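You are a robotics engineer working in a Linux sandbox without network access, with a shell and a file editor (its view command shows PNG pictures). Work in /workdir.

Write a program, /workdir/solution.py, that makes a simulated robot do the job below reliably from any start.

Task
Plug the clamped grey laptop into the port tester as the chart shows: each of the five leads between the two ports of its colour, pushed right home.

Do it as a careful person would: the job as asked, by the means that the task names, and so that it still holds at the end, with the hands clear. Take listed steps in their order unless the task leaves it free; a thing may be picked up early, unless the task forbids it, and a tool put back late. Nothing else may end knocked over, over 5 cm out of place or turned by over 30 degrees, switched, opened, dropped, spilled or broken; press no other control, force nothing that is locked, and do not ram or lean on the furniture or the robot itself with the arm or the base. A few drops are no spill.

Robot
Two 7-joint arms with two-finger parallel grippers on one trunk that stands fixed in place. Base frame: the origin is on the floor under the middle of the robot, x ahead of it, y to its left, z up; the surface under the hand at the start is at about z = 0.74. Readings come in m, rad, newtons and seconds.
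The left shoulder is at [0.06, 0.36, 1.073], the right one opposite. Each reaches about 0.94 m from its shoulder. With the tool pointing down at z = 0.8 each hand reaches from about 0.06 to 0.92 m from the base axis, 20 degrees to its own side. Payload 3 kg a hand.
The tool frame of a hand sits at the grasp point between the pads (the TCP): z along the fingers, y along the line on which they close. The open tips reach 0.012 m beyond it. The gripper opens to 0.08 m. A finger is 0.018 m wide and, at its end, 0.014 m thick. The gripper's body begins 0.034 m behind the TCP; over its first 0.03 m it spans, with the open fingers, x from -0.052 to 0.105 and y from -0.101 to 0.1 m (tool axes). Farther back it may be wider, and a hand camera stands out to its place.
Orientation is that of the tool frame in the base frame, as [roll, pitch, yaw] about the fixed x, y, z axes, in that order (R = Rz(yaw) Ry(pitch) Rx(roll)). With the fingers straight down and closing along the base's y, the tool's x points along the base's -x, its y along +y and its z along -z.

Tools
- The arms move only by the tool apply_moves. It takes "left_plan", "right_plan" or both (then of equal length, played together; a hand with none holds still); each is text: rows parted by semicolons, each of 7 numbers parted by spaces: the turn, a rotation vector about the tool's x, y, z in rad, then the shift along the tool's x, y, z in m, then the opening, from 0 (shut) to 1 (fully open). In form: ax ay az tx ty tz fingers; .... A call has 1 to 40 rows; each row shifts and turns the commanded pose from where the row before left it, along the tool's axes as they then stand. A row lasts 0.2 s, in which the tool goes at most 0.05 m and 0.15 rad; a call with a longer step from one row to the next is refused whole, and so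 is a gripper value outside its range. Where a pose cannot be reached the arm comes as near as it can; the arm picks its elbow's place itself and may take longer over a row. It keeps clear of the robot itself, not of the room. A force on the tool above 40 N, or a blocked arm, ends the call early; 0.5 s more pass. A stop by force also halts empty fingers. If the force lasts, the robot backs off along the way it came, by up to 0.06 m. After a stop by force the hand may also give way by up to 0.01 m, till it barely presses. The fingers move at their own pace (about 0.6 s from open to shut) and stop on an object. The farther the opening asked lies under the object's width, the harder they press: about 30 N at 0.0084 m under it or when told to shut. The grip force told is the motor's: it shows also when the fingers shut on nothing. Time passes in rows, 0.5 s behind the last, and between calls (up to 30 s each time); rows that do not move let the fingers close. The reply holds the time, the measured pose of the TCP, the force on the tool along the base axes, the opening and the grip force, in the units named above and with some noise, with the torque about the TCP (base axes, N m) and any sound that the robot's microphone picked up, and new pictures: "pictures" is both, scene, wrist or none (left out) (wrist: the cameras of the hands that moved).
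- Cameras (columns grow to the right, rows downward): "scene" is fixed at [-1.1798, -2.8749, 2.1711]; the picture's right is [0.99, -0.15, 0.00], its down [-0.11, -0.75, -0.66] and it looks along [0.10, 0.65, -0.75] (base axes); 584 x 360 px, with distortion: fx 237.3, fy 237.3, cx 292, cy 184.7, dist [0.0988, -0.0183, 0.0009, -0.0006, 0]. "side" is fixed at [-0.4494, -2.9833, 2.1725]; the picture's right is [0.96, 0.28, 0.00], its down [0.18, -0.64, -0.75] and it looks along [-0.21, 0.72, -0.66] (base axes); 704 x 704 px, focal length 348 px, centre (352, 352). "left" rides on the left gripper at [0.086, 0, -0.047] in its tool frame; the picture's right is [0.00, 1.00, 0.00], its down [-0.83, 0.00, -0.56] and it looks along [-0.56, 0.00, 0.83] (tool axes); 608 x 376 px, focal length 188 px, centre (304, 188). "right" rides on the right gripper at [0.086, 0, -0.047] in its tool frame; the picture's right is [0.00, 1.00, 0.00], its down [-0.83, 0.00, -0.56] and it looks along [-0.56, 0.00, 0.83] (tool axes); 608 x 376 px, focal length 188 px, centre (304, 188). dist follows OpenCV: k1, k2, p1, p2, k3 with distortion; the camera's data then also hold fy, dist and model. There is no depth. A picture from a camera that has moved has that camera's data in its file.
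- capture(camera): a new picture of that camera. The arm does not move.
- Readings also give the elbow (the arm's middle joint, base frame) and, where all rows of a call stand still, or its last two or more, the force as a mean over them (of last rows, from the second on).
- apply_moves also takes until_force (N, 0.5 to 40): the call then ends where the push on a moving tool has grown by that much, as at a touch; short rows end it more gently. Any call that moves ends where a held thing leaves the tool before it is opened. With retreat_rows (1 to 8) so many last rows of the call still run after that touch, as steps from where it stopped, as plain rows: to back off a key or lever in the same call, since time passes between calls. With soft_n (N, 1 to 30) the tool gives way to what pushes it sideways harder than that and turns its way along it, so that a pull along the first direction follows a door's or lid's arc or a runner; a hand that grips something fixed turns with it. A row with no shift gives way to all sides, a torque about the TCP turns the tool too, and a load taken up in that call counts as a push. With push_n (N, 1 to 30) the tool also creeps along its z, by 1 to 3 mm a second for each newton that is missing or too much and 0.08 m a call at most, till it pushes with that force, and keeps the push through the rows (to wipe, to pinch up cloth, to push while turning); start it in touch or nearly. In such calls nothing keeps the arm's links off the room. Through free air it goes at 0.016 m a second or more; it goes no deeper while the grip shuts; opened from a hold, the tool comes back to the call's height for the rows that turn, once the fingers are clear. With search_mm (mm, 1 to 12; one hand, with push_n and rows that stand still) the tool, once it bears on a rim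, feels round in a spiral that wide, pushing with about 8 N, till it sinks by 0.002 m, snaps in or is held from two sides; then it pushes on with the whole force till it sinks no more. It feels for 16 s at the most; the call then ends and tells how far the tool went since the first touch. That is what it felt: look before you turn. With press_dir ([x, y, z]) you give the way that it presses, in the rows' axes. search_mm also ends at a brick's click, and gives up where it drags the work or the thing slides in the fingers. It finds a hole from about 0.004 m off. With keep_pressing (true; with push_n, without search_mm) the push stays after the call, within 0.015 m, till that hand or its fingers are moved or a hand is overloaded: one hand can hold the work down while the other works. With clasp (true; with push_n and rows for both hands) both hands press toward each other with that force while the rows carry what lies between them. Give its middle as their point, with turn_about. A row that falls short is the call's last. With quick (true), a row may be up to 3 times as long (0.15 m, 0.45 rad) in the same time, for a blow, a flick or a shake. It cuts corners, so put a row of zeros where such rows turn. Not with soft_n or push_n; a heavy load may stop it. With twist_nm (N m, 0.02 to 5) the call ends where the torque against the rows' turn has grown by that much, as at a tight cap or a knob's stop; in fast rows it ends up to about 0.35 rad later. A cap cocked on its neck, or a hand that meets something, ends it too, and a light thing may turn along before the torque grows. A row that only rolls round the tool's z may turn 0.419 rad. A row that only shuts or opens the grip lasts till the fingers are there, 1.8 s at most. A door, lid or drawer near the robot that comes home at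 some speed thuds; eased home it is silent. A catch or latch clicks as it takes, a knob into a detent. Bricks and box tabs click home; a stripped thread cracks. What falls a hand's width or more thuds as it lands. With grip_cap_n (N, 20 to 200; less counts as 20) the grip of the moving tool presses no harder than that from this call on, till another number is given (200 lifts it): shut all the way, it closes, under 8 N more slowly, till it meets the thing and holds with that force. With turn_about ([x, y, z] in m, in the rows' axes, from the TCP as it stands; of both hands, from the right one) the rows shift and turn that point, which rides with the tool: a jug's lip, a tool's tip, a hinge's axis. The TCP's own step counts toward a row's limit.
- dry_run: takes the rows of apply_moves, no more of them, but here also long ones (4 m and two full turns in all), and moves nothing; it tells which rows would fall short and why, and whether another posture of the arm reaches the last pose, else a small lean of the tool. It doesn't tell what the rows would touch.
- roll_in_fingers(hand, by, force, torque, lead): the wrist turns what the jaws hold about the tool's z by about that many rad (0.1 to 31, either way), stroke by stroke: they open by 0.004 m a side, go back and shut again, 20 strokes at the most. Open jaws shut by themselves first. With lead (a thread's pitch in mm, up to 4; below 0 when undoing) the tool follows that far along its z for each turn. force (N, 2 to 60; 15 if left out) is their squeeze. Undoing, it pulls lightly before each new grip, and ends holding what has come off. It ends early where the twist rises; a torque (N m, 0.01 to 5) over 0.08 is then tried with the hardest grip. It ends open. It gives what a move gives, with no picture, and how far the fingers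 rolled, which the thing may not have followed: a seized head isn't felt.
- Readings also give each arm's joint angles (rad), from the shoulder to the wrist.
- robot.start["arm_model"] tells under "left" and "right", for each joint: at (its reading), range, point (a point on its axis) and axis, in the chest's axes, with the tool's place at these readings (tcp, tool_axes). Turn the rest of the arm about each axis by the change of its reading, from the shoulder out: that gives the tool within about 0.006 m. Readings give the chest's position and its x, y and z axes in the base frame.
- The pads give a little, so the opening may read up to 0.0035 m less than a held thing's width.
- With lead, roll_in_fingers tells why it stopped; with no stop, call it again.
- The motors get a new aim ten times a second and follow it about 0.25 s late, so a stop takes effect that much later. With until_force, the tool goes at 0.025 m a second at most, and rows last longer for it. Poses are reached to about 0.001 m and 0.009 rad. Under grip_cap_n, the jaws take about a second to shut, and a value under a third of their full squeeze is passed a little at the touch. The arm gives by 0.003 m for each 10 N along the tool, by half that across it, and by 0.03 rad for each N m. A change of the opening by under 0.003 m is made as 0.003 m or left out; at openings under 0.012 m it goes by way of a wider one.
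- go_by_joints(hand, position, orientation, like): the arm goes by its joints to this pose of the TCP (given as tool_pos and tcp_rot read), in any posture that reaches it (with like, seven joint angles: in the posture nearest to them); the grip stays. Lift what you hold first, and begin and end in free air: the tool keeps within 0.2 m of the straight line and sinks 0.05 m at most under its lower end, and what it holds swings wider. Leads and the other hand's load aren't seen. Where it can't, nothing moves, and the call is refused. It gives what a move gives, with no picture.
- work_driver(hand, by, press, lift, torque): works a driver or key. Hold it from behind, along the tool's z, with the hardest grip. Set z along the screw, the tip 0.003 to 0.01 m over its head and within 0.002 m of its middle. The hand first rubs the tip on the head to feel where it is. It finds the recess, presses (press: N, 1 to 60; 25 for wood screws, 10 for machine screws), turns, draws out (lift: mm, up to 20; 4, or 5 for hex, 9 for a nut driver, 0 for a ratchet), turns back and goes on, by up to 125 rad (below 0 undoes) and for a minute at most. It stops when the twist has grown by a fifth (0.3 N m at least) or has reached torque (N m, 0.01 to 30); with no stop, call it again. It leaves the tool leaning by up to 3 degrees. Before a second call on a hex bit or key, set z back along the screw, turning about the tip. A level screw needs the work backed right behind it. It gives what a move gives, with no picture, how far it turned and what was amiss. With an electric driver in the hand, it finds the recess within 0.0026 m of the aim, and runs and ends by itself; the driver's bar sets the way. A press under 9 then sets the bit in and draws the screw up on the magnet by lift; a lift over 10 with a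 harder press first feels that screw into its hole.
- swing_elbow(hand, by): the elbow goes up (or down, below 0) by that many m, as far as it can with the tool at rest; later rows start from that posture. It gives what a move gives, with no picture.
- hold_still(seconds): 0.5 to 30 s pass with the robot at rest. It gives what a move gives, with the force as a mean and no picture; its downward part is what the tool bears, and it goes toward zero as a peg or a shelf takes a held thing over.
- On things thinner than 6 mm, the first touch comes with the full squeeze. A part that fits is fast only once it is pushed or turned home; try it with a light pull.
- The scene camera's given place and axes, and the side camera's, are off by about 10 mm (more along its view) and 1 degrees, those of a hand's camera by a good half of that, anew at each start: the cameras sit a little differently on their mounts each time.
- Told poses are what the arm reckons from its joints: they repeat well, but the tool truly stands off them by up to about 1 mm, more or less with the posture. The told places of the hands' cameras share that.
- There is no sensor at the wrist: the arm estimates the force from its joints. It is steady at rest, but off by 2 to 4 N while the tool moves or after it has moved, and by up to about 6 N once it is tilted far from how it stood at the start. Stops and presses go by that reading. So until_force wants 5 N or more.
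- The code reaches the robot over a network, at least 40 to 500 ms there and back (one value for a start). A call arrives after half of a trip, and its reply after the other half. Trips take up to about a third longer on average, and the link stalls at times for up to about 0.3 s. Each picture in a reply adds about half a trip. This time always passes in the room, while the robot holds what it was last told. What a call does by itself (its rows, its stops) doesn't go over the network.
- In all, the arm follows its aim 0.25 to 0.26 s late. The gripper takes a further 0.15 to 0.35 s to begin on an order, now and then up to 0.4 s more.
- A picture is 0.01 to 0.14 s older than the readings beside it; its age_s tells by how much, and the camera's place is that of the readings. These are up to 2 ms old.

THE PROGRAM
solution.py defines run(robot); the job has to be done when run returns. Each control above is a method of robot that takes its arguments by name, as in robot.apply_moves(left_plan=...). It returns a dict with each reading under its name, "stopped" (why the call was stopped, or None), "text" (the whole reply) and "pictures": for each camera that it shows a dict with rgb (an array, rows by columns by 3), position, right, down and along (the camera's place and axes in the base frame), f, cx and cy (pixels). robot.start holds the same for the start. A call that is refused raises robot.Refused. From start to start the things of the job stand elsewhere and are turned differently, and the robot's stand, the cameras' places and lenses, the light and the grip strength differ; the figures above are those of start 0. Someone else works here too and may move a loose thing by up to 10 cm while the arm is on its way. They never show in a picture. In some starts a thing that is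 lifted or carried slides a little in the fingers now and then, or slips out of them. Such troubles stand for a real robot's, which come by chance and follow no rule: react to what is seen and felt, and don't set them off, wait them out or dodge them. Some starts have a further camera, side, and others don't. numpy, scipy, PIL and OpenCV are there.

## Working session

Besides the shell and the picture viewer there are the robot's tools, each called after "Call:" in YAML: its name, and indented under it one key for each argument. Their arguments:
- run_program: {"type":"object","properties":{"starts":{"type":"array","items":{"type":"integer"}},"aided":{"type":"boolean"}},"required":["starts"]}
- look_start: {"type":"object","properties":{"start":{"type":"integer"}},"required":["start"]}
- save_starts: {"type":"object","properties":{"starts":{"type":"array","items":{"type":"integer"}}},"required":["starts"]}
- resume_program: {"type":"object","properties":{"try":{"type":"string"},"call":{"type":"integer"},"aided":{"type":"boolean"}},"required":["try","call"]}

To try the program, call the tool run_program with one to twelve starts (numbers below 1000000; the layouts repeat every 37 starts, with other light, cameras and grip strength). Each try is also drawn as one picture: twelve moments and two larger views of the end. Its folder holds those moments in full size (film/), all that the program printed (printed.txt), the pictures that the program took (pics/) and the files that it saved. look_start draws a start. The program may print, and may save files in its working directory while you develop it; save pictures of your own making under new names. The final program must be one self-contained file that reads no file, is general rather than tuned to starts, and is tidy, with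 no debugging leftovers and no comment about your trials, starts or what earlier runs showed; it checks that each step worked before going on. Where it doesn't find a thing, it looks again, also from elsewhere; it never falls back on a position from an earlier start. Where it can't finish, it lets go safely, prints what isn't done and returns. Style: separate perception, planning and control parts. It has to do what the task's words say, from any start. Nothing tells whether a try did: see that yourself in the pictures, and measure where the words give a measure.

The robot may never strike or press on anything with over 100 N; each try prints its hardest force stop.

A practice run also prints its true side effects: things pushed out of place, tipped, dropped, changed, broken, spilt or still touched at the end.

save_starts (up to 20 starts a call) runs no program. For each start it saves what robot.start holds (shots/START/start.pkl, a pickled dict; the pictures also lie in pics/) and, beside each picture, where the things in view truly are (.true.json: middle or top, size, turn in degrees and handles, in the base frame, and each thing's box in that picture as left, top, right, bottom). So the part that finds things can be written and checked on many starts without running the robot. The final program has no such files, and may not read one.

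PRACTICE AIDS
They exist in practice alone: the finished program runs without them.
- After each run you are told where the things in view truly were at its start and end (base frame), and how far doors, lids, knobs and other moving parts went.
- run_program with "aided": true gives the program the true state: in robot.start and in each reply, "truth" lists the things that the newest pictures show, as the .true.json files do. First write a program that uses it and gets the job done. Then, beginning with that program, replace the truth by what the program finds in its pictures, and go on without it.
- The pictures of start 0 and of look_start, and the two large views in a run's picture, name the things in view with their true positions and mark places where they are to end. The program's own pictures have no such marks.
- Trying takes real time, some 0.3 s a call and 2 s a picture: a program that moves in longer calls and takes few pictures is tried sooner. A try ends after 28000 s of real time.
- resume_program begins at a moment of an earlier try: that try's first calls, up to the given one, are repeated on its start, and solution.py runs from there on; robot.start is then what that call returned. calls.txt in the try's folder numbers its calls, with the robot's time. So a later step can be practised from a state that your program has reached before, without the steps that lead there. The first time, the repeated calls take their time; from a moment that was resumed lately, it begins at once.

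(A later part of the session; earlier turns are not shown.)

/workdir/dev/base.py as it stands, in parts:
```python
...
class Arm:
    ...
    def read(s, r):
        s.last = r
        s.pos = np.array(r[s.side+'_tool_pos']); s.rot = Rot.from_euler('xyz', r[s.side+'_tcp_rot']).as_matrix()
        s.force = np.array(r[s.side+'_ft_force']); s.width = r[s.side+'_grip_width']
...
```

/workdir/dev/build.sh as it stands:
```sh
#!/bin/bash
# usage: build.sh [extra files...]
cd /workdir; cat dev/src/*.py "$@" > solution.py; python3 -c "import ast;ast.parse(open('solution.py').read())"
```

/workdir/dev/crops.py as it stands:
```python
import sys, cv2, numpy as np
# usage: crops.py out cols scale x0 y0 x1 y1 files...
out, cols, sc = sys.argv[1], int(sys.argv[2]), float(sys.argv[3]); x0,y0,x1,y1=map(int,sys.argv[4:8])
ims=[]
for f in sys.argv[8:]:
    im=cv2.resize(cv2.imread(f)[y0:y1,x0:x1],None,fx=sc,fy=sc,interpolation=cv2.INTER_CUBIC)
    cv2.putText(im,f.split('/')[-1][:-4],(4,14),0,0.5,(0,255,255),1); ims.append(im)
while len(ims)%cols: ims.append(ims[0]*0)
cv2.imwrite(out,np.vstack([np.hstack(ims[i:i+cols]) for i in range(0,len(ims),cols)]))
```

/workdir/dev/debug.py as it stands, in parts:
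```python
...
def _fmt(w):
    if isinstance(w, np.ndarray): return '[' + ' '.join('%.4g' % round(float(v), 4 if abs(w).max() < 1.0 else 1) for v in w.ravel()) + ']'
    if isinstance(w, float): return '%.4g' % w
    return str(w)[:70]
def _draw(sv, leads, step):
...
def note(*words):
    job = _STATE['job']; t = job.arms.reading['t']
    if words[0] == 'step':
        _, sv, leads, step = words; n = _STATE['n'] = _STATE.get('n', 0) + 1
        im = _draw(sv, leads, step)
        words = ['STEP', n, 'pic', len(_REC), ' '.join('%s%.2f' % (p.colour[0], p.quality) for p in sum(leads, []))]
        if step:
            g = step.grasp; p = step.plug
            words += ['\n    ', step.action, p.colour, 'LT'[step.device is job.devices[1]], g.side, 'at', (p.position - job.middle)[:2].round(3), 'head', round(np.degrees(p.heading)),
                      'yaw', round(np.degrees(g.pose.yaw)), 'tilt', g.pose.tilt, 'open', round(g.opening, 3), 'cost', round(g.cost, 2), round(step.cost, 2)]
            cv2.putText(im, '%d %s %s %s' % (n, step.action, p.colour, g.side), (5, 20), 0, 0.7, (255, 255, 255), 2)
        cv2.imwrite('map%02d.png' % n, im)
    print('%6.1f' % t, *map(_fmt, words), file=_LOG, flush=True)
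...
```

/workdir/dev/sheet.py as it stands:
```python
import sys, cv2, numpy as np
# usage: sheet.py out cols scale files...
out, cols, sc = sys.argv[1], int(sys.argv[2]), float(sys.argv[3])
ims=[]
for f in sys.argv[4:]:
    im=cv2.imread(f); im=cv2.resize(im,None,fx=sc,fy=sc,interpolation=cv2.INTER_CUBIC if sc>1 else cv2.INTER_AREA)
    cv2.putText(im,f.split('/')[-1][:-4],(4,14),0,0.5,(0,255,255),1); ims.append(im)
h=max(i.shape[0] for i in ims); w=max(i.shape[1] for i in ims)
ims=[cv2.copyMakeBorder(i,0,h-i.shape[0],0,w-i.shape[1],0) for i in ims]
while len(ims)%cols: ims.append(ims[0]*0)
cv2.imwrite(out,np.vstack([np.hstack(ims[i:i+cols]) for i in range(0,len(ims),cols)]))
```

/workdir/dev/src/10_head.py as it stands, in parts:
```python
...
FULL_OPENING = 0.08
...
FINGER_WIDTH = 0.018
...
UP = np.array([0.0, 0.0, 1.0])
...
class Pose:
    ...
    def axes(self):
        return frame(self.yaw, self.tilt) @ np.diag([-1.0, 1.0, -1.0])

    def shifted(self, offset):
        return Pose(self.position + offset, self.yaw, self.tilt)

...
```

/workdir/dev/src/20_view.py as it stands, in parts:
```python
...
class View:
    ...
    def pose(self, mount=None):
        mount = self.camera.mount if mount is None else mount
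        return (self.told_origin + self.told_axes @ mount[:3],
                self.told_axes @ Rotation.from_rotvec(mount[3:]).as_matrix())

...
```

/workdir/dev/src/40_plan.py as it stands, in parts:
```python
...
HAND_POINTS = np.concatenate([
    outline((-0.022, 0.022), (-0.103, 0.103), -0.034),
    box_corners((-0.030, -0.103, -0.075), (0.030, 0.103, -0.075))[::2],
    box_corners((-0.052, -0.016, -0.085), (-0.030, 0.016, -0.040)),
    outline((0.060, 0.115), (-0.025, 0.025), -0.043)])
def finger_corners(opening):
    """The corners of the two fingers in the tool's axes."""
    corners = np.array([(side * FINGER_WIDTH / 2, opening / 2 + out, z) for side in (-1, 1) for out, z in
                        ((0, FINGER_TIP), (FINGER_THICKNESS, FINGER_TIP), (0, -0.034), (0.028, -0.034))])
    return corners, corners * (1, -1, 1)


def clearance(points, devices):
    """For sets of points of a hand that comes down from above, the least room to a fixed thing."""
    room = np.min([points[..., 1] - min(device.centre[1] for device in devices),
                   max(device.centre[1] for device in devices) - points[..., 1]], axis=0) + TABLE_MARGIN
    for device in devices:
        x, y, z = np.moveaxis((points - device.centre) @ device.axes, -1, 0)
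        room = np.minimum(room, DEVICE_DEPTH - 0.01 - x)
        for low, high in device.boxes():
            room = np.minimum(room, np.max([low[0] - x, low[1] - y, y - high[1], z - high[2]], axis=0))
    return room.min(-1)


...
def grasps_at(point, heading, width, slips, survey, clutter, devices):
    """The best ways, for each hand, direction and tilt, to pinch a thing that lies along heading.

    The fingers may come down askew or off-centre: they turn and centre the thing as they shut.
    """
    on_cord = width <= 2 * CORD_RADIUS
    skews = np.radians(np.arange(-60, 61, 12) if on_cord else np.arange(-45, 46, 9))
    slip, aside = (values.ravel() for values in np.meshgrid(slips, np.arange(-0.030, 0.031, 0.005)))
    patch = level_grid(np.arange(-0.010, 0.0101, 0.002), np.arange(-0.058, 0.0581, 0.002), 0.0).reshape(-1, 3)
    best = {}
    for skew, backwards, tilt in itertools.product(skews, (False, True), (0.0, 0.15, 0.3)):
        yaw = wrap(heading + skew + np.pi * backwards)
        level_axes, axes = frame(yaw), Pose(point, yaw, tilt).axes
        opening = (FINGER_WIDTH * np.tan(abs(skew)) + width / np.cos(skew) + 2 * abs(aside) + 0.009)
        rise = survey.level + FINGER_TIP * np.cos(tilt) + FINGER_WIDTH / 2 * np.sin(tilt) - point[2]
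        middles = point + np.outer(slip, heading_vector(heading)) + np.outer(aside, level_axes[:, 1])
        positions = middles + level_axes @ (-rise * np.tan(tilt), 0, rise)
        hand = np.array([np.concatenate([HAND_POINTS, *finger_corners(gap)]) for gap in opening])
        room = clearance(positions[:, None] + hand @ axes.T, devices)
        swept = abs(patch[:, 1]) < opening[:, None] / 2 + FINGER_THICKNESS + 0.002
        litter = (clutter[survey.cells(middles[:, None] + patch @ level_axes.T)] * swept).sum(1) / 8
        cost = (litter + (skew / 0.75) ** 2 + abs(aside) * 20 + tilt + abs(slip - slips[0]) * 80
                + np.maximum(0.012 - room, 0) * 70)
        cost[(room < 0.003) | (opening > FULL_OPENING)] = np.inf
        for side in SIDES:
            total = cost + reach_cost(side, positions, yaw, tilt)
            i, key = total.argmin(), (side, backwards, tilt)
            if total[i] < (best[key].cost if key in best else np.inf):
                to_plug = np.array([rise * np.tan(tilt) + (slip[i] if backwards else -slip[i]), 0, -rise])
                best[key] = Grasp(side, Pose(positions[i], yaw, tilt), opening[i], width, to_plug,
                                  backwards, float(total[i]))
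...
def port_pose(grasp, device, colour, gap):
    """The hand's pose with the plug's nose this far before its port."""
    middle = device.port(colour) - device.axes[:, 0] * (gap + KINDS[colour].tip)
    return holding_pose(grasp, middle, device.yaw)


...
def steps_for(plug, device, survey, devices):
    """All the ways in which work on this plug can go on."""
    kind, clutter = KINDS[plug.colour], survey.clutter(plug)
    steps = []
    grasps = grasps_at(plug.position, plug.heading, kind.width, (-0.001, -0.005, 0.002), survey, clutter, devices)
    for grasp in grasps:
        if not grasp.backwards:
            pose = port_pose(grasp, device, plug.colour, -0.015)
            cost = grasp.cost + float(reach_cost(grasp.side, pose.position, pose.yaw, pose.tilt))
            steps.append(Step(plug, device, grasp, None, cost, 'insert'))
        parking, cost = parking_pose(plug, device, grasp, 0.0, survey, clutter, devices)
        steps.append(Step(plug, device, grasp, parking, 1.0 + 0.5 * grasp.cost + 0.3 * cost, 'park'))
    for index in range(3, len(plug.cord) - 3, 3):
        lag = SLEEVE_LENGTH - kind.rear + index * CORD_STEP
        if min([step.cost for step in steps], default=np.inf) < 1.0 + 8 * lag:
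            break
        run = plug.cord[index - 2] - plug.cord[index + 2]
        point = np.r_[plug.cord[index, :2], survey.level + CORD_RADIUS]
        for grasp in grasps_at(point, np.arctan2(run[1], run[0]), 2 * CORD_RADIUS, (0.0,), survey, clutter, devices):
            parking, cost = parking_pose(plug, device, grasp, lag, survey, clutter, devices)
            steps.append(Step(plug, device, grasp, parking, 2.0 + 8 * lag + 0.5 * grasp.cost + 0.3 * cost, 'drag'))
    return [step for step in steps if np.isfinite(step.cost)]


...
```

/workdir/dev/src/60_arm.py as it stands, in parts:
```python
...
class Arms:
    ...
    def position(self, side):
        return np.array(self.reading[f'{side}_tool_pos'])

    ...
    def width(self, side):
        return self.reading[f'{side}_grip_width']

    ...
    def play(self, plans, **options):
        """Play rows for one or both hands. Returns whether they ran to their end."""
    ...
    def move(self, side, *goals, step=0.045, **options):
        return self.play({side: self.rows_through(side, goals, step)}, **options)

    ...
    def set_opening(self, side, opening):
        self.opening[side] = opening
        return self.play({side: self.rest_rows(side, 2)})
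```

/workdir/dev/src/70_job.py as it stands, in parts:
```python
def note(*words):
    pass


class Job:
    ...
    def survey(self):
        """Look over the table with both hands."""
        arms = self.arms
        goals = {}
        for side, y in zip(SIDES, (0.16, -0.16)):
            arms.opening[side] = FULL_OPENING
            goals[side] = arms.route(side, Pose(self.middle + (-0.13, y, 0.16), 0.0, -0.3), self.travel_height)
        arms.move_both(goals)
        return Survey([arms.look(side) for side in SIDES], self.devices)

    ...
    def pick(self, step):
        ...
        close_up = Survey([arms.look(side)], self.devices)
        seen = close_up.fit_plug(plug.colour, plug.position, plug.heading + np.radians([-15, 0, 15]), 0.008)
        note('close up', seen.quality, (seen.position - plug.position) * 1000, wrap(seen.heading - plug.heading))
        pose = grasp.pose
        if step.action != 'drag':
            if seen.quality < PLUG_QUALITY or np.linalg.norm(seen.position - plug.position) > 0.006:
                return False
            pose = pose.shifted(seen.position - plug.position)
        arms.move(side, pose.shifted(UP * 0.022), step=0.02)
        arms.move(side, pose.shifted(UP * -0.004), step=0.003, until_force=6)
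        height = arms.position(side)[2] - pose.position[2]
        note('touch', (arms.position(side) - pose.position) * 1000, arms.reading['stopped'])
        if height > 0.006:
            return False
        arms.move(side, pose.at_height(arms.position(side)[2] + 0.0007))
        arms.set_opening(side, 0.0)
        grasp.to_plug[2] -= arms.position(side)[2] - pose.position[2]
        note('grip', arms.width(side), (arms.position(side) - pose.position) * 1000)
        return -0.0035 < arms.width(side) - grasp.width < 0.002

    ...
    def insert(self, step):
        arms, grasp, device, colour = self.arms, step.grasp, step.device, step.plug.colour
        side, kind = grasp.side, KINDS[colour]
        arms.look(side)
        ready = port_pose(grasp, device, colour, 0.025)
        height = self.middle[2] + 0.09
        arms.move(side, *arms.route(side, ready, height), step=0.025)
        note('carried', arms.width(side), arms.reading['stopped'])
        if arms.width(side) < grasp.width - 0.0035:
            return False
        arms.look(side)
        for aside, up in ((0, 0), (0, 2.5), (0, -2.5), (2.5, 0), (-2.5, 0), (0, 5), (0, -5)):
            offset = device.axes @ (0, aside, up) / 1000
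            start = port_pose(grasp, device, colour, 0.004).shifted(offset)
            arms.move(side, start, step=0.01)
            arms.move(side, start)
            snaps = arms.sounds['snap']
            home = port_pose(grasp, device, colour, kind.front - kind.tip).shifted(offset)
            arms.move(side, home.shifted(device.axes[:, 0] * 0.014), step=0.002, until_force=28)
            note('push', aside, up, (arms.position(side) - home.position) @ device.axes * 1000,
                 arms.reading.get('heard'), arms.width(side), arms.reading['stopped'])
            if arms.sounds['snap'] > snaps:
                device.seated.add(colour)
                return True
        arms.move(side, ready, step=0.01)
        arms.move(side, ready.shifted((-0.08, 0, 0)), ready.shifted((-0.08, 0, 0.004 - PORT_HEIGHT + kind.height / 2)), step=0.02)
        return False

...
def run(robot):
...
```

```bash
cd /workdir && cut -c1-170 runs/010_start0/log.txt; python3 dev/sheet.py view/a.png 3 0.68 runs/010_start0/map*.png
```

```text
  20.1 calibrated left 23 [0.7265 0.1261 0.7904] -0.003958 [-0.0004 -0.0031 0.0098 0.0045 -0.0122 -0.0008]
  20.1 calibrated right 23 [0.7263 -0.1798 0.7915] -0.008053 [-0.0027 0.0035 -0.0025 0.0038 -0.013 0.0004]
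  24.9 STEP 1 pic 14 y0.96 y0.95 b0.97 b0.97 r0.96 r0.95 w0.97 w0.95 g0.97 g0.95 
     park blue L right at [-0.093 -0.094] head 96 yaw 96 tilt 0 open 0.074 cost 0.63 1.41
  32.8 close up 0.9755 [-0.1045 0.9945 0] 0
  37.6 touch [0.0628 -0.7366 0.659] stopped in row 9 (right hand): the force on the tool changed by as muc
  40.7 grip 0.0142 [-0.3 0.5 1.8]
  51.1 done True {}
  54.1 STEP 2 pic 17 y0.96 y0.96 b0.97 b0.96 r0.96 r0.95 w0.97 w0.95 g0.97 g0.95 
     insert blue L left at [-0.08 -0.055] head 51 yaw 33 tilt 0.15 open 0.031 cost 0.85 0.85
  61.7 close up 0.951 [0 0 0] 0
  66.9 touch [0.3 -0.9 11.7] stopped in row 7 (left hand): the force on the tool changed by as much
  70.2 done False {}
  73.4 STEP 3 pic 20 y0.96 y0.96 b0.97 b0.96 r0.96 r0.95 w0.98 w0.95 g0.97 g0.95 
     insert blue L left at [-0.08 -0.055] head 51 yaw 33 tilt 0.15 open 0.031 cost 0.42 0.42
  80.3 close up 0.9503 [1.4 0.1 0] -0.05236
  85.3 touch [0.4794 -0.6765 0.8488] stopped in row 9 (left hand): the force on the tool changed by as much
  88.9 grip 0.0142 [-0.6 0.4 1.8]
  93.7 carried 0.0142 None
 100.6 push 0 0 [-0.2805 -0.3626 -0.0767] snap 0.0142 stopped in row 13 (left hand): the force on the tool changed by as muc
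 104.0 done True {'snap': 1}
 107.2 STEP 4 pic 25 y0.97 y0.96 b0.98 r0.72 r0.68 w0.97 w0.95 g0.96 g0.95 
     insert blue T right at [-0.042 -0.093] head 3 yaw 3 tilt 0.3 open 0.024 cost 0.83 0.83
 113.4 close up 0.9644 [2.8 2.2 0] 0.05236
 118.5 touch [-0.1401 -0.8275 0.1353] stopped in row 9 (right hand): the force on the tool changed by as muc
 122.2 grip 0.0141 [0.0599 0.5725 0.9353]
 125.0 carried 0.0141 None
 132.6 push 0 0 [3.5 0.5 0.6] snap 0.0141 stopped in row 16 (right hand): the force on the tool changed by as mu
 135.6 done True {'snap': 2}
 138.1 STEP 5 pic 30 y0.96 y0.96 r0.73 r0.67 w0.98 w0.95 g0.95 g0.95 
     insert yellow T right at [-0.099 0.07] head -81 yaw -72 tilt 0 open 0.054 cost 0.62 0.62
 143.7 close up 0.9585 [0.9877 0.1564 0] 0
 148.6 touch [-0.1137 -0.2727 0.259] stopped in row 9 (right hand): the force on the tool changed by as muc
 151.7 grip 0.0112 [-0.2 -0.1 1.6]
 156.5 carried 0.0112 None
 162.4 push 0 0 [-6.2 0.3 -0.2] None 0.0112 stopped in row 9 (right hand): the force on the tool changed by as muc
 168.3 push 0 2.5 [1.1 0.3 -2.3] snap 0.0112 stopped in row 13 (right hand): the force on the tool changed by as mu
 171.7 done True {'snap': 3}
 174.8 STEP 6 pic 35 y0.97 r0.73 r0.70 w0.97 w0.95 g0.95 g0.95 
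     insert yellow L left at [-0.059 0.076] head -72 yaw -27 tilt 0.3 open 0.074 cost 1.76 1.76
 180.4 close up 0.9704 [0.309 -0.9511 0] 0
 186.2 touch [-0.2657 -0.2393 0.8353] stopped in row 10 (left hand): the force on the tool changed by as muc
 189.6 grip 0.011 [0.4 0.3 1.1]
 193.6 carried 0.011 None
 200.4 push 0 0 [-0.2192 0.0212 -0.0767] snap 0.011 stopped in row 13 (left hand): the force on the tool changed by as muc
 203.7 done True {'snap': 4}
 206.7 STEP 7 pic 40 r0.73 w0.98 w0.95 g0.96 g0.94 
     insert red T right at [-0.166 -0.044] head -75 yaw -75 tilt 0 open 0.03 cost 0.02 0.02
 213.4 close up 0.6673 [0.2588 -0.9659 0] 0
 218.4 touch [-0.2053 0.0022 0.559] stopped in row 9 (right hand): the force on the tool changed by as muc
 221.2 grip 0.0202 [-0 -0.1 1.4]
 225.9 carried 0.0203 None
 233.0 push 0 0 [5.7 0.5 0.4] snap 0.0202 stopped in row 13 (right hand): the force on the tool changed by as mu
 236.2 done True {'snap': 5}
 238.6 STEP 8 pic 45 r0.95 w0.98 w0.95 g0.98 g0.98 
     insert red L left at [-0.195 -0.034] head -24 yaw -24 tilt 0 open 0.03 cost 0.23 0.23
 243.7 close up 0.9846 [-0.9135 0.4067 0] 0
 249.5 touch [-0.4084 -0.1513 0.859] stopped in row 9 (left hand): the force on the tool changed by as much
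 252.6 grip 0.0202 [0.4 0.3 1.4]
 257.4 carried 0.0202 None
 263.8 push 0 0 [-4.2 -0.4 -1.1] None 0.0202 stopped in row 11 (left hand): the force on the tool changed by as muc
 269.4 push 0 2.5 [0 -0.4 -1.4] snap 0.0202 stopped in row 13 (left hand): the force on the tool changed by as muc
 272.8 done True {'snap': 6}
 275.2 STEP 9 pic 50 w0.98 w0.95 g0.99 g0.97 
     insert white T right at [-0.23 -0.164] head 78 yaw 78 tilt 0 open 0.026 cost 0.55 0.55
 280.7 close up 0.9571 [0.2079 0.9781 0] 0
 285.7 touch [-0.8 -0 9.2] stopped in row 7 (right hand): the force on the tool changed by as muc
 289.1 done False {'snap': 6}
 292.3 STEP 10 pic 53 w0.98 w0.93 g0.98 g0.97 
     insert white T right at [-0.231 -0.164] head 78 yaw 78 tilt 0 open 0.026 cost 0.51 0.51
 297.8 close up 0.954 [1.2 0.7 0] -0.05236
 302.6 touch [-0.2431 0.5363 0.459] stopped in row 9 (right hand): the force on the tool changed by as muc
 305.5 grip 0.0162 [-0.2 -0.6 1.5]
 310.7 carried 0.0162 None
 317.4 push 0 0 [1.4 0.3 -0.3] snap 0.0162 stopped in row 12 (right hand): the force on the tool changed by as mu
 320.6 done True {'snap': 7}
 322.9 STEP 11 pic 58 w0.93 g0.99 g0.97 
     park white L right at [-0.273 -0.153] head 78 yaw 78 tilt 0 open 0.026 cost 0.6 1.43
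 328.4 close up 0.9637 [0.9781 -0.2079 0] 0
 333.3 touch [0.5472 0.4826 0.359] stopped in row 9 (right hand): the force on the tool passed its limit 
 336.4 grip 0.0162 [0.5 -0.1 1.1]
 346.5 done True {'snap': 7}
 348.8 STEP 12 pic 61 w0.96 g0.99 g0.97 
     insert white L left at [-0.229 -0.131] head 12 yaw 12 tilt 0 open 0.026 cost 0.45 0.45
 353.8 close up 0.8909 [0.9781 0.2079 0] 0
 358.6 touch [-0.778 -0.4833 0.959] stopped in row 9 (left hand): the force on the tool changed by as much
 361.4 grip 0.0162 [0.6 0.3 2.3]
 366.8 carried 0.0162 None
 373.5 push 0 0 [1.7 -0.5 0.9] snap 0.0162 stopped in row 13 (left hand): the force on the tool changed by as muc
 376.8 done True {'snap': 8}
 379.0 STEP 13 pic 66 g0.98 g0.97 
     insert green L left at [-0.232 0.124] head -114 yaw -114 tilt 0 open 0.019 cost 0.02 0.02
 385.7 close up 0.9735 [0.4067 0.9135 0] 0
 390.6 touch [0.2442 0.2253 0.859] stopped in row 9 (left hand): the force on the tool changed by as much
 393.4 grip 0.0091 [0.1 -0.4 1.5]
 399.3 carried 0.0091 None
 405.8 push 0 0 [-2.8 -0.1 0.5] None 0.0091 stopped in row 12 (left hand): the force on the tool changed by as muc
 412.1 push 0 2.5 [0.6 -0.1 -1.1] snap 0.0091 stopped in row 15 (left hand): the force on the tool changed by as muc
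 415.3 done True {'snap': 9}
 417.6 STEP 14 pic 71 g0.98 
     park green T left at [-0.267 0.139] head -111 yaw -111 tilt 0 open 0.019 cost 0.02 1.12
 424.0 close up 0.975 [0.3584 0.9336 0] 0
 428.9 touch [-0.0263 -0.1892 0.759] stopped in row 9 (left hand): the force on the tool changed by as much
 431.7 grip 0.0091 [0.5 0.3 1.8]
 442.5 done True {'snap': 9}
 444.8 STEP 15 pic 74 g0.98 
     insert green T right at [-0.25 0.126] head -15 yaw -15 tilt 0 open 0.019 cost 0.15 0.15
 449.4 close up 0.9702 [0.7 -1.2 0] 0
 454.4 touch [-0.4607 -0.1955 0.359] stopped in row 9 (right hand): the force on the tool changed by as muc
 457.4 grip 0.0099 [0.3 -0.4 1.3]
 463.4 carried 0.0099 None
 470.6 push 0 0 [2 0.5 -0.6] snap 0.0094 stopped in row 15 (right hand): the force on the tool changed by as mu
 474.7 done True {'snap': 10}
```

View /workdir/view/a.png

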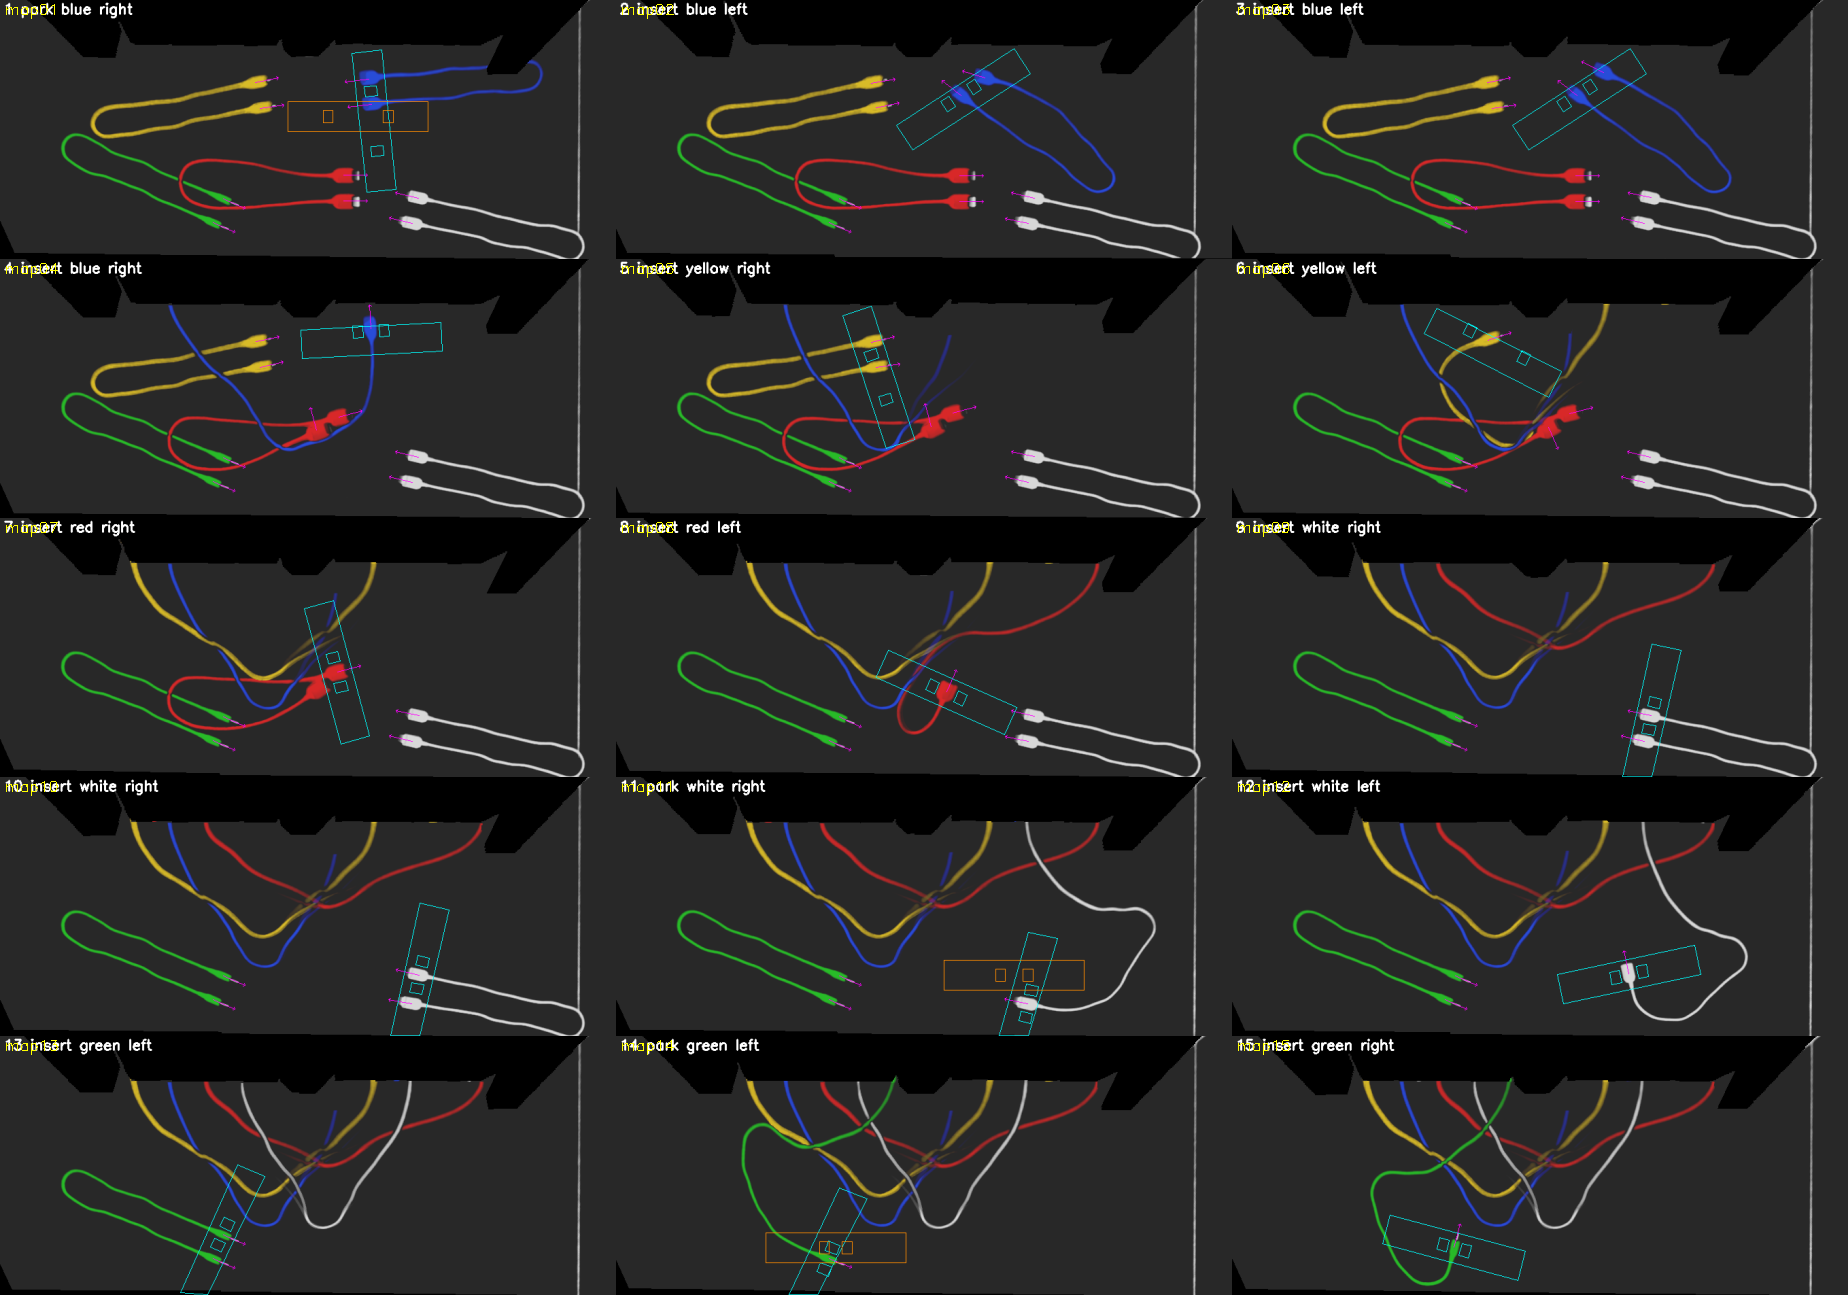

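```bash
cd /workdir && ls -l --time-style=full-iso runs/010_start0/pics/000_left.png runs/010_start0/film.png runs/010_start0/v000.png runs/010_start0/rec.pkl | cut -c30-; python3 - <<'EOF'
import pickle,subprocess
r=pickle.load(open('runs/010_start0/rec.pkl','rb'))
f=['runs/010_start0/'+v['file'] for v in r['views'] if v['caller']=='insert']
subprocess.run(['python3','dev/crops.py','view/a.png','10','1.5','244','196','364','376']+f)
EOF
du -sh runs/010_start0
```

```text
836 1970-01-01 00:00:00.000000000 +0000 runs/010_start0/film.png
794 1970-01-01 00:00:00.000000000 +0000 runs/010_start0/pics/000_left.png
058 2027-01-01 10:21:13.628725715 +0000 runs/010_start0/rec.pkl
686 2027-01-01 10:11:12.148696960 +0000 runs/010_start0/v000.png
54M	runs/010_start0
```

View /workdir/view/a.png

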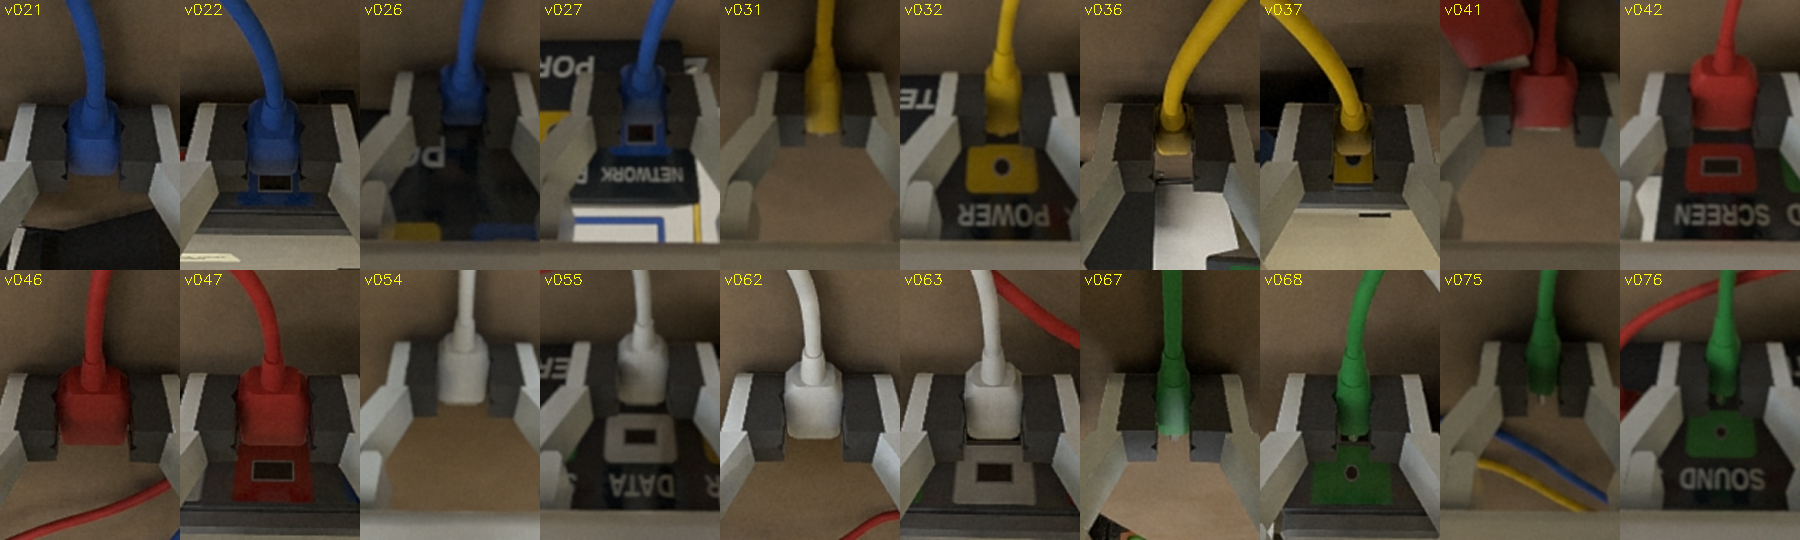

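```bash
cd /workdir && df -h . | tail -1 && python3 - <<'EOF'
s=open('dev/src/40_plan.py').read()
s=s.replace('''    slip, aside = (values.ravel() for values in np.meshgrid(slips, np.arange(-0.030, 0.031, 0.005)))
''','''    slip, aside, play = (values.ravel() for values in
                         np.meshgrid(slips, np.arange(-0.030, 0.031, 0.006), (0.003, 0.0055)))
''')
s=s.replace("opening = (FINGER_WIDTH * np.tan(abs(skew)) + width / np.cos(skew) + 2 * abs(aside) + 0.009)","opening = FINGER_WIDTH * np.tan(abs(skew)) + width / np.cos(skew) + 2 * (abs(aside) + play)")
s=s.replace("        hand = np.array([np.concatenate([HAND_POINTS, *finger_corners(gap)]) for gap in opening])\n        room = clearance(positions[:, None] + hand @ axes.T, devices)\n",
"        room = clearance(positions[:, None] + hand_points(opening) @ axes.T, devices)\n")
s=s.replace("+ np.maximum(0.012 - room, 0) * 70)","+ np.maximum(0.012 - room, 0) * 70 + (play.max() - play) * 100)")
s=s.replace("def clearance(points, devices):",'''def hand_points(openings):
    """Points on the outside of the hand, one set for each opening."""
    shut = np.concatenate([HAND_POINTS, *finger_corners(0.0)])
    spread = np.concatenate([HAND_POINTS, *finger_corners(1.0)]) - shut
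    return shut + openings[:, None, None] * spread


def clearance(points, devices):''')
s=s.replace("(-0.001, -0.005, 0.002)","(-0.003, -0.006, 0.001)")
open('dev/src/40_plan.py','w').write(s)
s=open('dev/src/70_job.py').read()
s=s.replace("            arms.opening[side] = FULL_OPENING\n","            arms.opening[side] = 0.03\n")
a=s.index("        arms.move(side, pose.shifted(UP * 0.022), step=0.02)"); b=s.index("        arms.set_opening(side, 0.0)")
s=s[:a]+'''        note('opening', arms.width(side), grasp.opening)
        arms.move(side, pose.shifted(UP * 0.02), step=0.02)
        for aside in (0.0, 0.002, -0.002):
            goal = pose.shifted(pose.axes[:, 1] * aside + UP * 0.0012)
            if aside:
                arms.move(side, arms.pose(side).shifted(UP * 0.004), goal.shifted(UP * 0.018), step=0.01)
            arms.move(side, goal, step=0.003, until_force=6)
            note('down', (arms.position(side) - pose.position) @ pose.axes * 1000, arms.reading['stopped'])
            if arms.position(side)[2] - pose.position[2] < 0.0055:
                break
        else:
            return False
'''+s[b:]
a=s.index("            arms.move(side, home.shifted(device.axes[:, 0] * 0.014)"); b=s.index("        arms.move(side, ready, step=0.01)")
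s=s[:a]+'''            for force in (26, 32):
                arms.move(side, home.shifted(device.axes[:, 0] * 0.014), step=0.002, until_force=force)
                note('push', aside, up, (arms.position(side) - home.position) @ device.axes * 1000,
                     arms.reading.get('heard'), arms.width(side), str(arms.reading['stopped'])[:18])
                if arms.sounds['snap'] > snaps:
                    device.seated.add(colour)
                    return True
                if (arms.position(side) - home.position) @ device.axes[:, 0] < kind.front - kind.tip + 0.002:
                    break
'''+s[b:]
s=s.replace("ready = port_pose(grasp, device, colour, 0.025)","ready = port_pose(grasp, device, colour, 0.03)")
open('dev/src/70_job.py','w').write(s)
d=open('dev/debug.py').read()
d=d.replace("if isinstance(w, np.ndarray): return '[' + ' '.join('%.4g' % round(float(v), 4 if abs(w).max() < 1.0 else 1) for v in w.ravel()) + ']'","if isinstance(w, np.ndarray): return '[' + ' '.join('%.4g' % round(float(v), 4 if _STATE.get('fine') else 1) for v in w.ravel()) + ']'")
d=d.replace("    if words[0] == 'step':","    _STATE['fine'] = words[0] in ('step', 'calibrated')\n    if words[0] == 'step':")
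d=d.replace("return str(w)[:70]","return str(w)[:70].replace('stopped in row','stop').replace(' hand): the force on the tool','')")
open('dev/debug.py','w').write(d)
EOF
dev/build.sh dev/debug.py
```

```text
/dev/vda        252G  1.8G   80G   3% /
```

Call:
run_program:
  starts: [1,6,13,18,27,32]
  aided: true

```text
start 1: the program ran to its end; ended at 670 s after 416 calls; force stops 1, the hardest at 64 N; side effects: none; picture: runs/011_start1/film.png
truly, at the start (base frame, m): yellow power lead middle [0.449, 0.113, 0.743]; yellow power plug middle [0.494, -0.011, 0.745], turned -149.0 degrees; yellow power plug middle [0.461, -0.03, 0.745], turned -149.0 degrees; blue network lead middle [0.403, -0.223, 0.745]; blue network plug middle [0.503, -0.12, 0.747], turned -35.0 degrees; blue network plug middle [0.474, -0.1, 0.747], turned -30.0 degrees; red screen lead middle [0.383, 0.167, 0.743]; red screen plug middle [0.424, 0.033, 0.745], turned -170.0 degrees; red screen plug middle [0.387, 0.026, 0.745], turned -170.0 degrees; white data lead middle [0.355, -0.226, 0.744]; white data plug middle [0.4, -0.093, 0.745], turned -17.0 degrees; port test chart middle [0.786, -0.235, 0.873], turned -90.0 degrees
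truly, at the end (base frame, m): yellow power lead middle [0.506, 0.051, 0.79]; yellow power plug middle [0.563, -0.137, 0.792], turned -92.0 degrees; blue network lead middle [0.46, 0.051, 0.764]; blue network plug middle [0.566, -0.096, 0.792], turned -90.0 degrees; blue network plug middle [0.566, 0.169, 0.792], turned -92.0 degrees; red screen lead middle [0.48, -0.066, 0.767]; red screen plug middle [0.563, 0.126, 0.791], turned -90.0 degrees; white data lead middle [0.426, -0.113, 0.753]; white data plug middle [0.563, -0.18, 0.791], turned -90.0 degrees; white data plug middle [0.455, 0.019, 0.748], turned 50.0 degrees; green sound lead middle [0.449, -0.1, 0.772]; green sound plug middle [0.567, 0.042, 0.792], turned 29.0 degrees; green sound plug middle [0.567, -0.222, 0.792], turned -90.0 degrees; port test chart middle [0.786, -0.235, 0.873], turned -90.0 degrees
Not done: ['white']

start 6: the program ran to its end; ended at 875 s after 573 calls; force stops 5, the hardest at 48 N; side effects: none; picture: runs/011_start6/film.png
truly, at the start (base frame, m): yellow power lead middle [0.763, 0.239, 0.743]; yellow power plug middle [0.704, 0.111, 0.745], turned 147.0 degrees; yellow power plug middle [0.672, 0.132, 0.745], turned 147.0 degrees; blue network lead middle [0.741, -0.183, 0.743]; blue network plug middle [0.729, -0.041, 0.747], turned 13.0 degrees; blue network plug middle [0.692, -0.049, 0.747], turned 13.0 degrees; red screen lead middle [0.634, 0.234, 0.743]; red screen plug middle [0.61, 0.096, 0.745], turned 163.0 degrees; red screen plug middle [0.574, 0.107, 0.745], turned 163.0 degrees; white data lead middle [0.565, -0.172, 0.743]; white data plug middle [0.572, -0.031, 0.745], turned 5.0 degrees; white data plug middle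 [0.534, -0.034, 0.745], turned 5.0 degrees; green sound lead middle [0.491, 0.339, 0.742]; green sound plug middle [0.53, 0.201, 0.745], turned -172.0 degrees; green sound plug middle [0.492, 0.196, 0.745], turned -172.0 degrees
truly, at the end (base frame, m): yellow power lead middle [0.687, 0.178, 0.769]; yellow power plug middle [0.764, 0.012, 0.792], turned -90.0 degrees; blue network lead middle [0.696, 0.218, 0.768]; blue network plug middle [0.766, 0.054, 0.792], turned -91.0 degrees; blue network plug middle [0.766, 0.318, 0.792], turned -90.0 degrees; red screen lead middle [0.717, 0.085, 0.778]; red screen plug middle [0.763, -0.113, 0.792], turned -92.0 degrees; red screen plug middle [0.763, 0.275, 0.792], turned -88.0 degrees; white data lead middle [0.598, 0.065, 0.755]; white data plug middle [0.763, -0.03, 0.792], turned -90.0 degrees; white data plug middle [0.582, 0.259, 0.75], turned -22.0 degrees; green sound lead middle [0.646, 0.061, 0.767]; green sound plug middle [0.767, 0.192, 0.792], turned -90.0 degrees; green sound plug middle [0.767, -0.072, 0.792], turned -90.0 degrees; port test chart middle [0.997, -0.116, 0.873], turned -91.0 degrees
Not done: ['white']

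start 13: the program ran to its end; ended at 1244 s after 737 calls; force stops 1, the hardest at 40 N; side effects: none; picture: runs/011_start13/film.png
truly, at the start (base frame, m): yellow power lead middle [0.581, 0.169, 0.743]; yellow power plug middle [0.662, 0.053, 0.745], turned -153.0 degrees; yellow power plug middle [0.628, 0.036, 0.745], turned -153.0 degrees; blue network lead middle [0.694, -0.125, 0.794]; blue network plug middle [0.683, -0.014, 0.747], turned 29.0 degrees; blue network plug middle [0.65, -0.032, 0.747], turned 29.0 degrees; red screen lead middle [0.452, 0.191, 0.743]; red screen plug middle [0.513, 0.065, 0.745], turned -162.0 degrees; red screen plug middle [0.476, 0.053, 0.745], turned -162.0 degrees; white data lead middle [0.547, -0.3, 0.743]; white data plug middle [0.492, -0.171, 0.745], turned 31.0 degrees; white data plug middle [0.459, -0.19, 0.745], turned 31.0 degrees; green sound lead middle [0.494, 0.133, 0.744]; green sound plug middle [0.564, 0.011, 0.745], turned -157.0 degrees; green sound plug middle [0.529, -0.004, 0.745], turned -157.0 degrees; port test chart middle [0.885, -0.235, 0.873], turned -91.0 degrees
truly, at the end (base frame, m): yellow power lead middle [0.576, 0.198, 0.753]; yellow power plug middle [0.66, 0.055, 0.745], turned -150.0 degrees; blue network lead middle [0.537, 0.017, 0.744]; blue network plug middle [0.713, -0.044, 0.75], turned -107.0 degrees; blue network plug middle [0.577, 0.183, 0.75], turned -47.0 degrees; red screen lead middle [0.46, 0.154, 0.746]; red screen plug middle [0.515, 0.122, 0.751], turned -96.0 degrees; red screen plug middle [0.536, 0.04, 0.747], turned -176.0 degrees; white data lead middle [0.544, -0.05, 0.766]; white data plug middle [0.663, -0.179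, 0.792], turned -90.0 degrees; white data plug middle [0.663, 0.084, 0.791], turned -89.0 degrees; green sound lead middle [0.544, -0.086, 0.765]; green sound plug middle [0.667, 0.042, 0.792], turned -90.0 degrees; green sound plug middle [0.667, -0.222, 0.792], turned -90.0 degrees; port test chart middle [0.885, -0.235, 0.873], turned -91.0 degrees
Not done: ['yellow', 'blue', 'blue', 'red', 'red']

start 18: the program ran to its end; ended at 461 s after 297 calls; force stops 2, the hardest at 54 N; side effects: none; picture: runs/011_start18/film.png
truly, at the start (base frame, m): yellow power lead middle [0.772, 0.175, 0.786]; yellow power plug middle [0.71, 0.064, 0.745], turned 143.0 degrees; yellow power plug middle [0.68, 0.087, 0.745], turned 143.0 degrees; blue network lead middle [0.747, -0.194, 0.743]; blue network plug middle [0.701, -0.059, 0.747], turned 26.0 degrees; blue network plug middle [0.667, -0.076, 0.747], turned 26.0 degrees; red screen lead middle [0.625, 0.301, 0.743]; red screen plug middle [0.646, 0.162, 0.745], turned -179.0 degrees; red screen plug middle [0.608, 0.161, 0.745], turned -179.0 degrees; white data lead middle [0.517, -0.049, 0.743]; white data plug middle [0.579, 0.078, 0.745], turned -18.0 degrees; white data plug middle [0.543, 0.089, 0.745], turned -18.0 degrees; green sound lead middle [0.52, 0.311, 0.742]; green sound plug middle [0.532, 0.168, 0.745], turned 177.0 degrees; green sound plug middle [0.494, 0.17, 0.745], turned 177.0 degrees
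truly, at the end (base frame, m): yellow power lead middle [0.67, 0.169, 0.766]; yellow power plug middle [0.764, 0.012, 0.792], turned -91.0 degrees; blue network lead middle [0.656, 0.148, 0.765]; blue network plug middle [0.766, 0.053, 0.792], turned -88.0 degrees; blue network plug middle [0.766, 0.317, 0.792], turned -88.0 degrees; red screen lead middle [0.677, 0.088, 0.774]; red screen plug middle [0.763, 0.275, 0.791], turned -89.0 degrees; white data lead middle [0.645, 0.104, 0.767]; white data plug middle [0.763, -0.03, 0.792], turned -90.0 degrees; white data plug middle [0.763, 0.234, 0.791], turned -89.0 degrees; green sound lead middle [0.646, 0.062, 0.768]; green sound plug middle [0.767, 0.192, 0.792], turned -90.0 degrees; green sound plug middle [0.767, -0.072, 0.792], turned -90.0 degrees; port test chart middle [0.993, -0.084, 0.873], turned -92.0 degrees
Done.

start 27: the program ran to its end; ended at 722 s after 438 calls; force stops 3, the hardest at 48 N; side effects: pt data lead is still touched; picture: runs/011_start27/film.png
truly, at the start (base frame, m): yellow power lead middle [0.631, 0.229, 0.743]; yellow power plug middle [0.668, 0.094, 0.745], turned -173.0 degrees; yellow power plug middle [0.63, 0.089, 0.745], turned -173.0 degrees; blue network lead middle [0.689, -0.101, 0.743]; blue network plug middle [0.724, 0.033, 0.747], turned 32.0 degrees; blue network plug middle [0.691, 0.013, 0.747], turned 32.0 degrees; red screen lead middle [0.532, 0.277, 0.743]; red screen plug middle [0.57, 0.136, 0.745], turned -168.0 degrees; red screen plug middle [0.532, 0.143, 0.745], turned -170.0 degrees; white data lead middle [0.516, -0.188, 0.743]; white data plug middle [0.513, -0.047, 0.745], turned 9.0 degrees; white data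 plug middle [0.475, -0.053, 0.745], turned 9.0 degrees; green sound lead middle [0.468, 0.233, 0.742]; green sound plug middle [0.477, 0.092, 0.745], turned 177.0 degrees; green sound plug middle [0.437, 0.092, 0.745], turned 174.0 degrees; port test chart middle [0.936, -0.181, 0.873], turned -91.0 degrees
truly, at the end (base frame, m): yellow power lead middle [0.627, 0.092, 0.773]; yellow power plug middle [0.714, -0.088, 0.792], turned -174.0 degrees; blue network lead middle [0.601, 0.085, 0.764]; blue network plug middle [0.716, -0.045, 0.792], turned -92.0 degrees; blue network plug middle [0.715, 0.218, 0.792], turned -88.0 degrees; red screen lead middle [0.623, -0.018, 0.771]; red screen plug middle [0.713, 0.175, 0.792], turned -86.0 degrees; red screen plug middle [0.713, -0.212, 0.792], turned -94.0 degrees; white data lead middle [0.589, -0.162, 0.809]; white data plug middle [0.713, -0.13, 0.791], turned -90.0 degrees; white data plug middle [0.616, -0.115, 0.855], turned -171.0 degrees; green sound lead middle [0.596, -0.035, 0.767]; green sound plug middle [0.717, 0.092, 0.792], turned -90.0 degrees; green sound plug middle [0.716, -0.172, 0.792], turned -90.0 degrees; port test chart middle [0.936, -0.181, 0.873], turned -91.0 degrees
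Not done: ['white']

start 32: the program ran to its end; ended at 1088 s after 620 calls; force stops 2, the hardest at 68 N; side effects: none; picture: runs/011_start32/film.png
truly, at the start (base frame, m): yellow power lead middle [0.457, 0.131, 0.746]; yellow power plug middle [0.567, 0.034, 0.746], turned -132.0 degrees; yellow power plug middle [0.527, 0.018, 0.747], turned -136.0 degrees; blue network lead middle [0.723, -0.083, 0.806]; blue network plug middle [0.649, -0.009, 0.747], turned 34.0 degrees; blue network plug middle [0.617, -0.03, 0.747], turned 34.0 degrees; red screen lead middle [0.525, 0.067, 0.743]; red screen plug middle [0.463, -0.058, 0.745], turned 147.0 degrees; red screen plug middle [0.431, -0.038, 0.745], turned 145.0 degrees; white data lead middle [0.466, -0.27, 0.743]; white data plug middle [0.461, -0.13, 0.745], turned 10.0 degrees; green sound lead middle [0.398, 0.246, 0.743]; port test chart middle [0.847, -0.225, 0.873], turned -90.0 degrees
truly, at the end (base frame, m): yellow power lead middle [0.465, 0.064, 0.758]; yellow power plug middle [0.518, -0.099, 0.749], turned -107.0 degrees; blue network lead middle [0.44, 0.09, 0.762]; blue network plug middle [0.485, -0.054, 0.748], turned 162.0 degrees; blue network plug middle [0.488, 0.18, 0.749], turned -51.0 degrees; red screen lead middle [0.453, 0.084, 0.743]; red screen plug middle [0.439, -0.067, 0.746], turned -166.0 degrees; red screen plug middle [0.378, 0.099, 0.746], turned -129.0 degrees; white data lead middle [0.467, -0.268, 0.743]; white data plug middle [0.461, -0.13, 0.745], turned 10.0 degrees; white data plug middle [0.436, -0.13, 0.745], turned 4.0 degrees; green sound lead middle [0.497, -0.094, 0.771]; green sound plug middle [0.617, 0.042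, 0.792], turned -90.0 degrees; green sound plug middle [0.617, -0.222, 0.792], turned -90.0 degrees; port test chart middle [0.847, -0.225, 0.873], turned -90.0 degrees
Not done: ['blue', 'blue', 'red', 'red', 'white', 'white']
```

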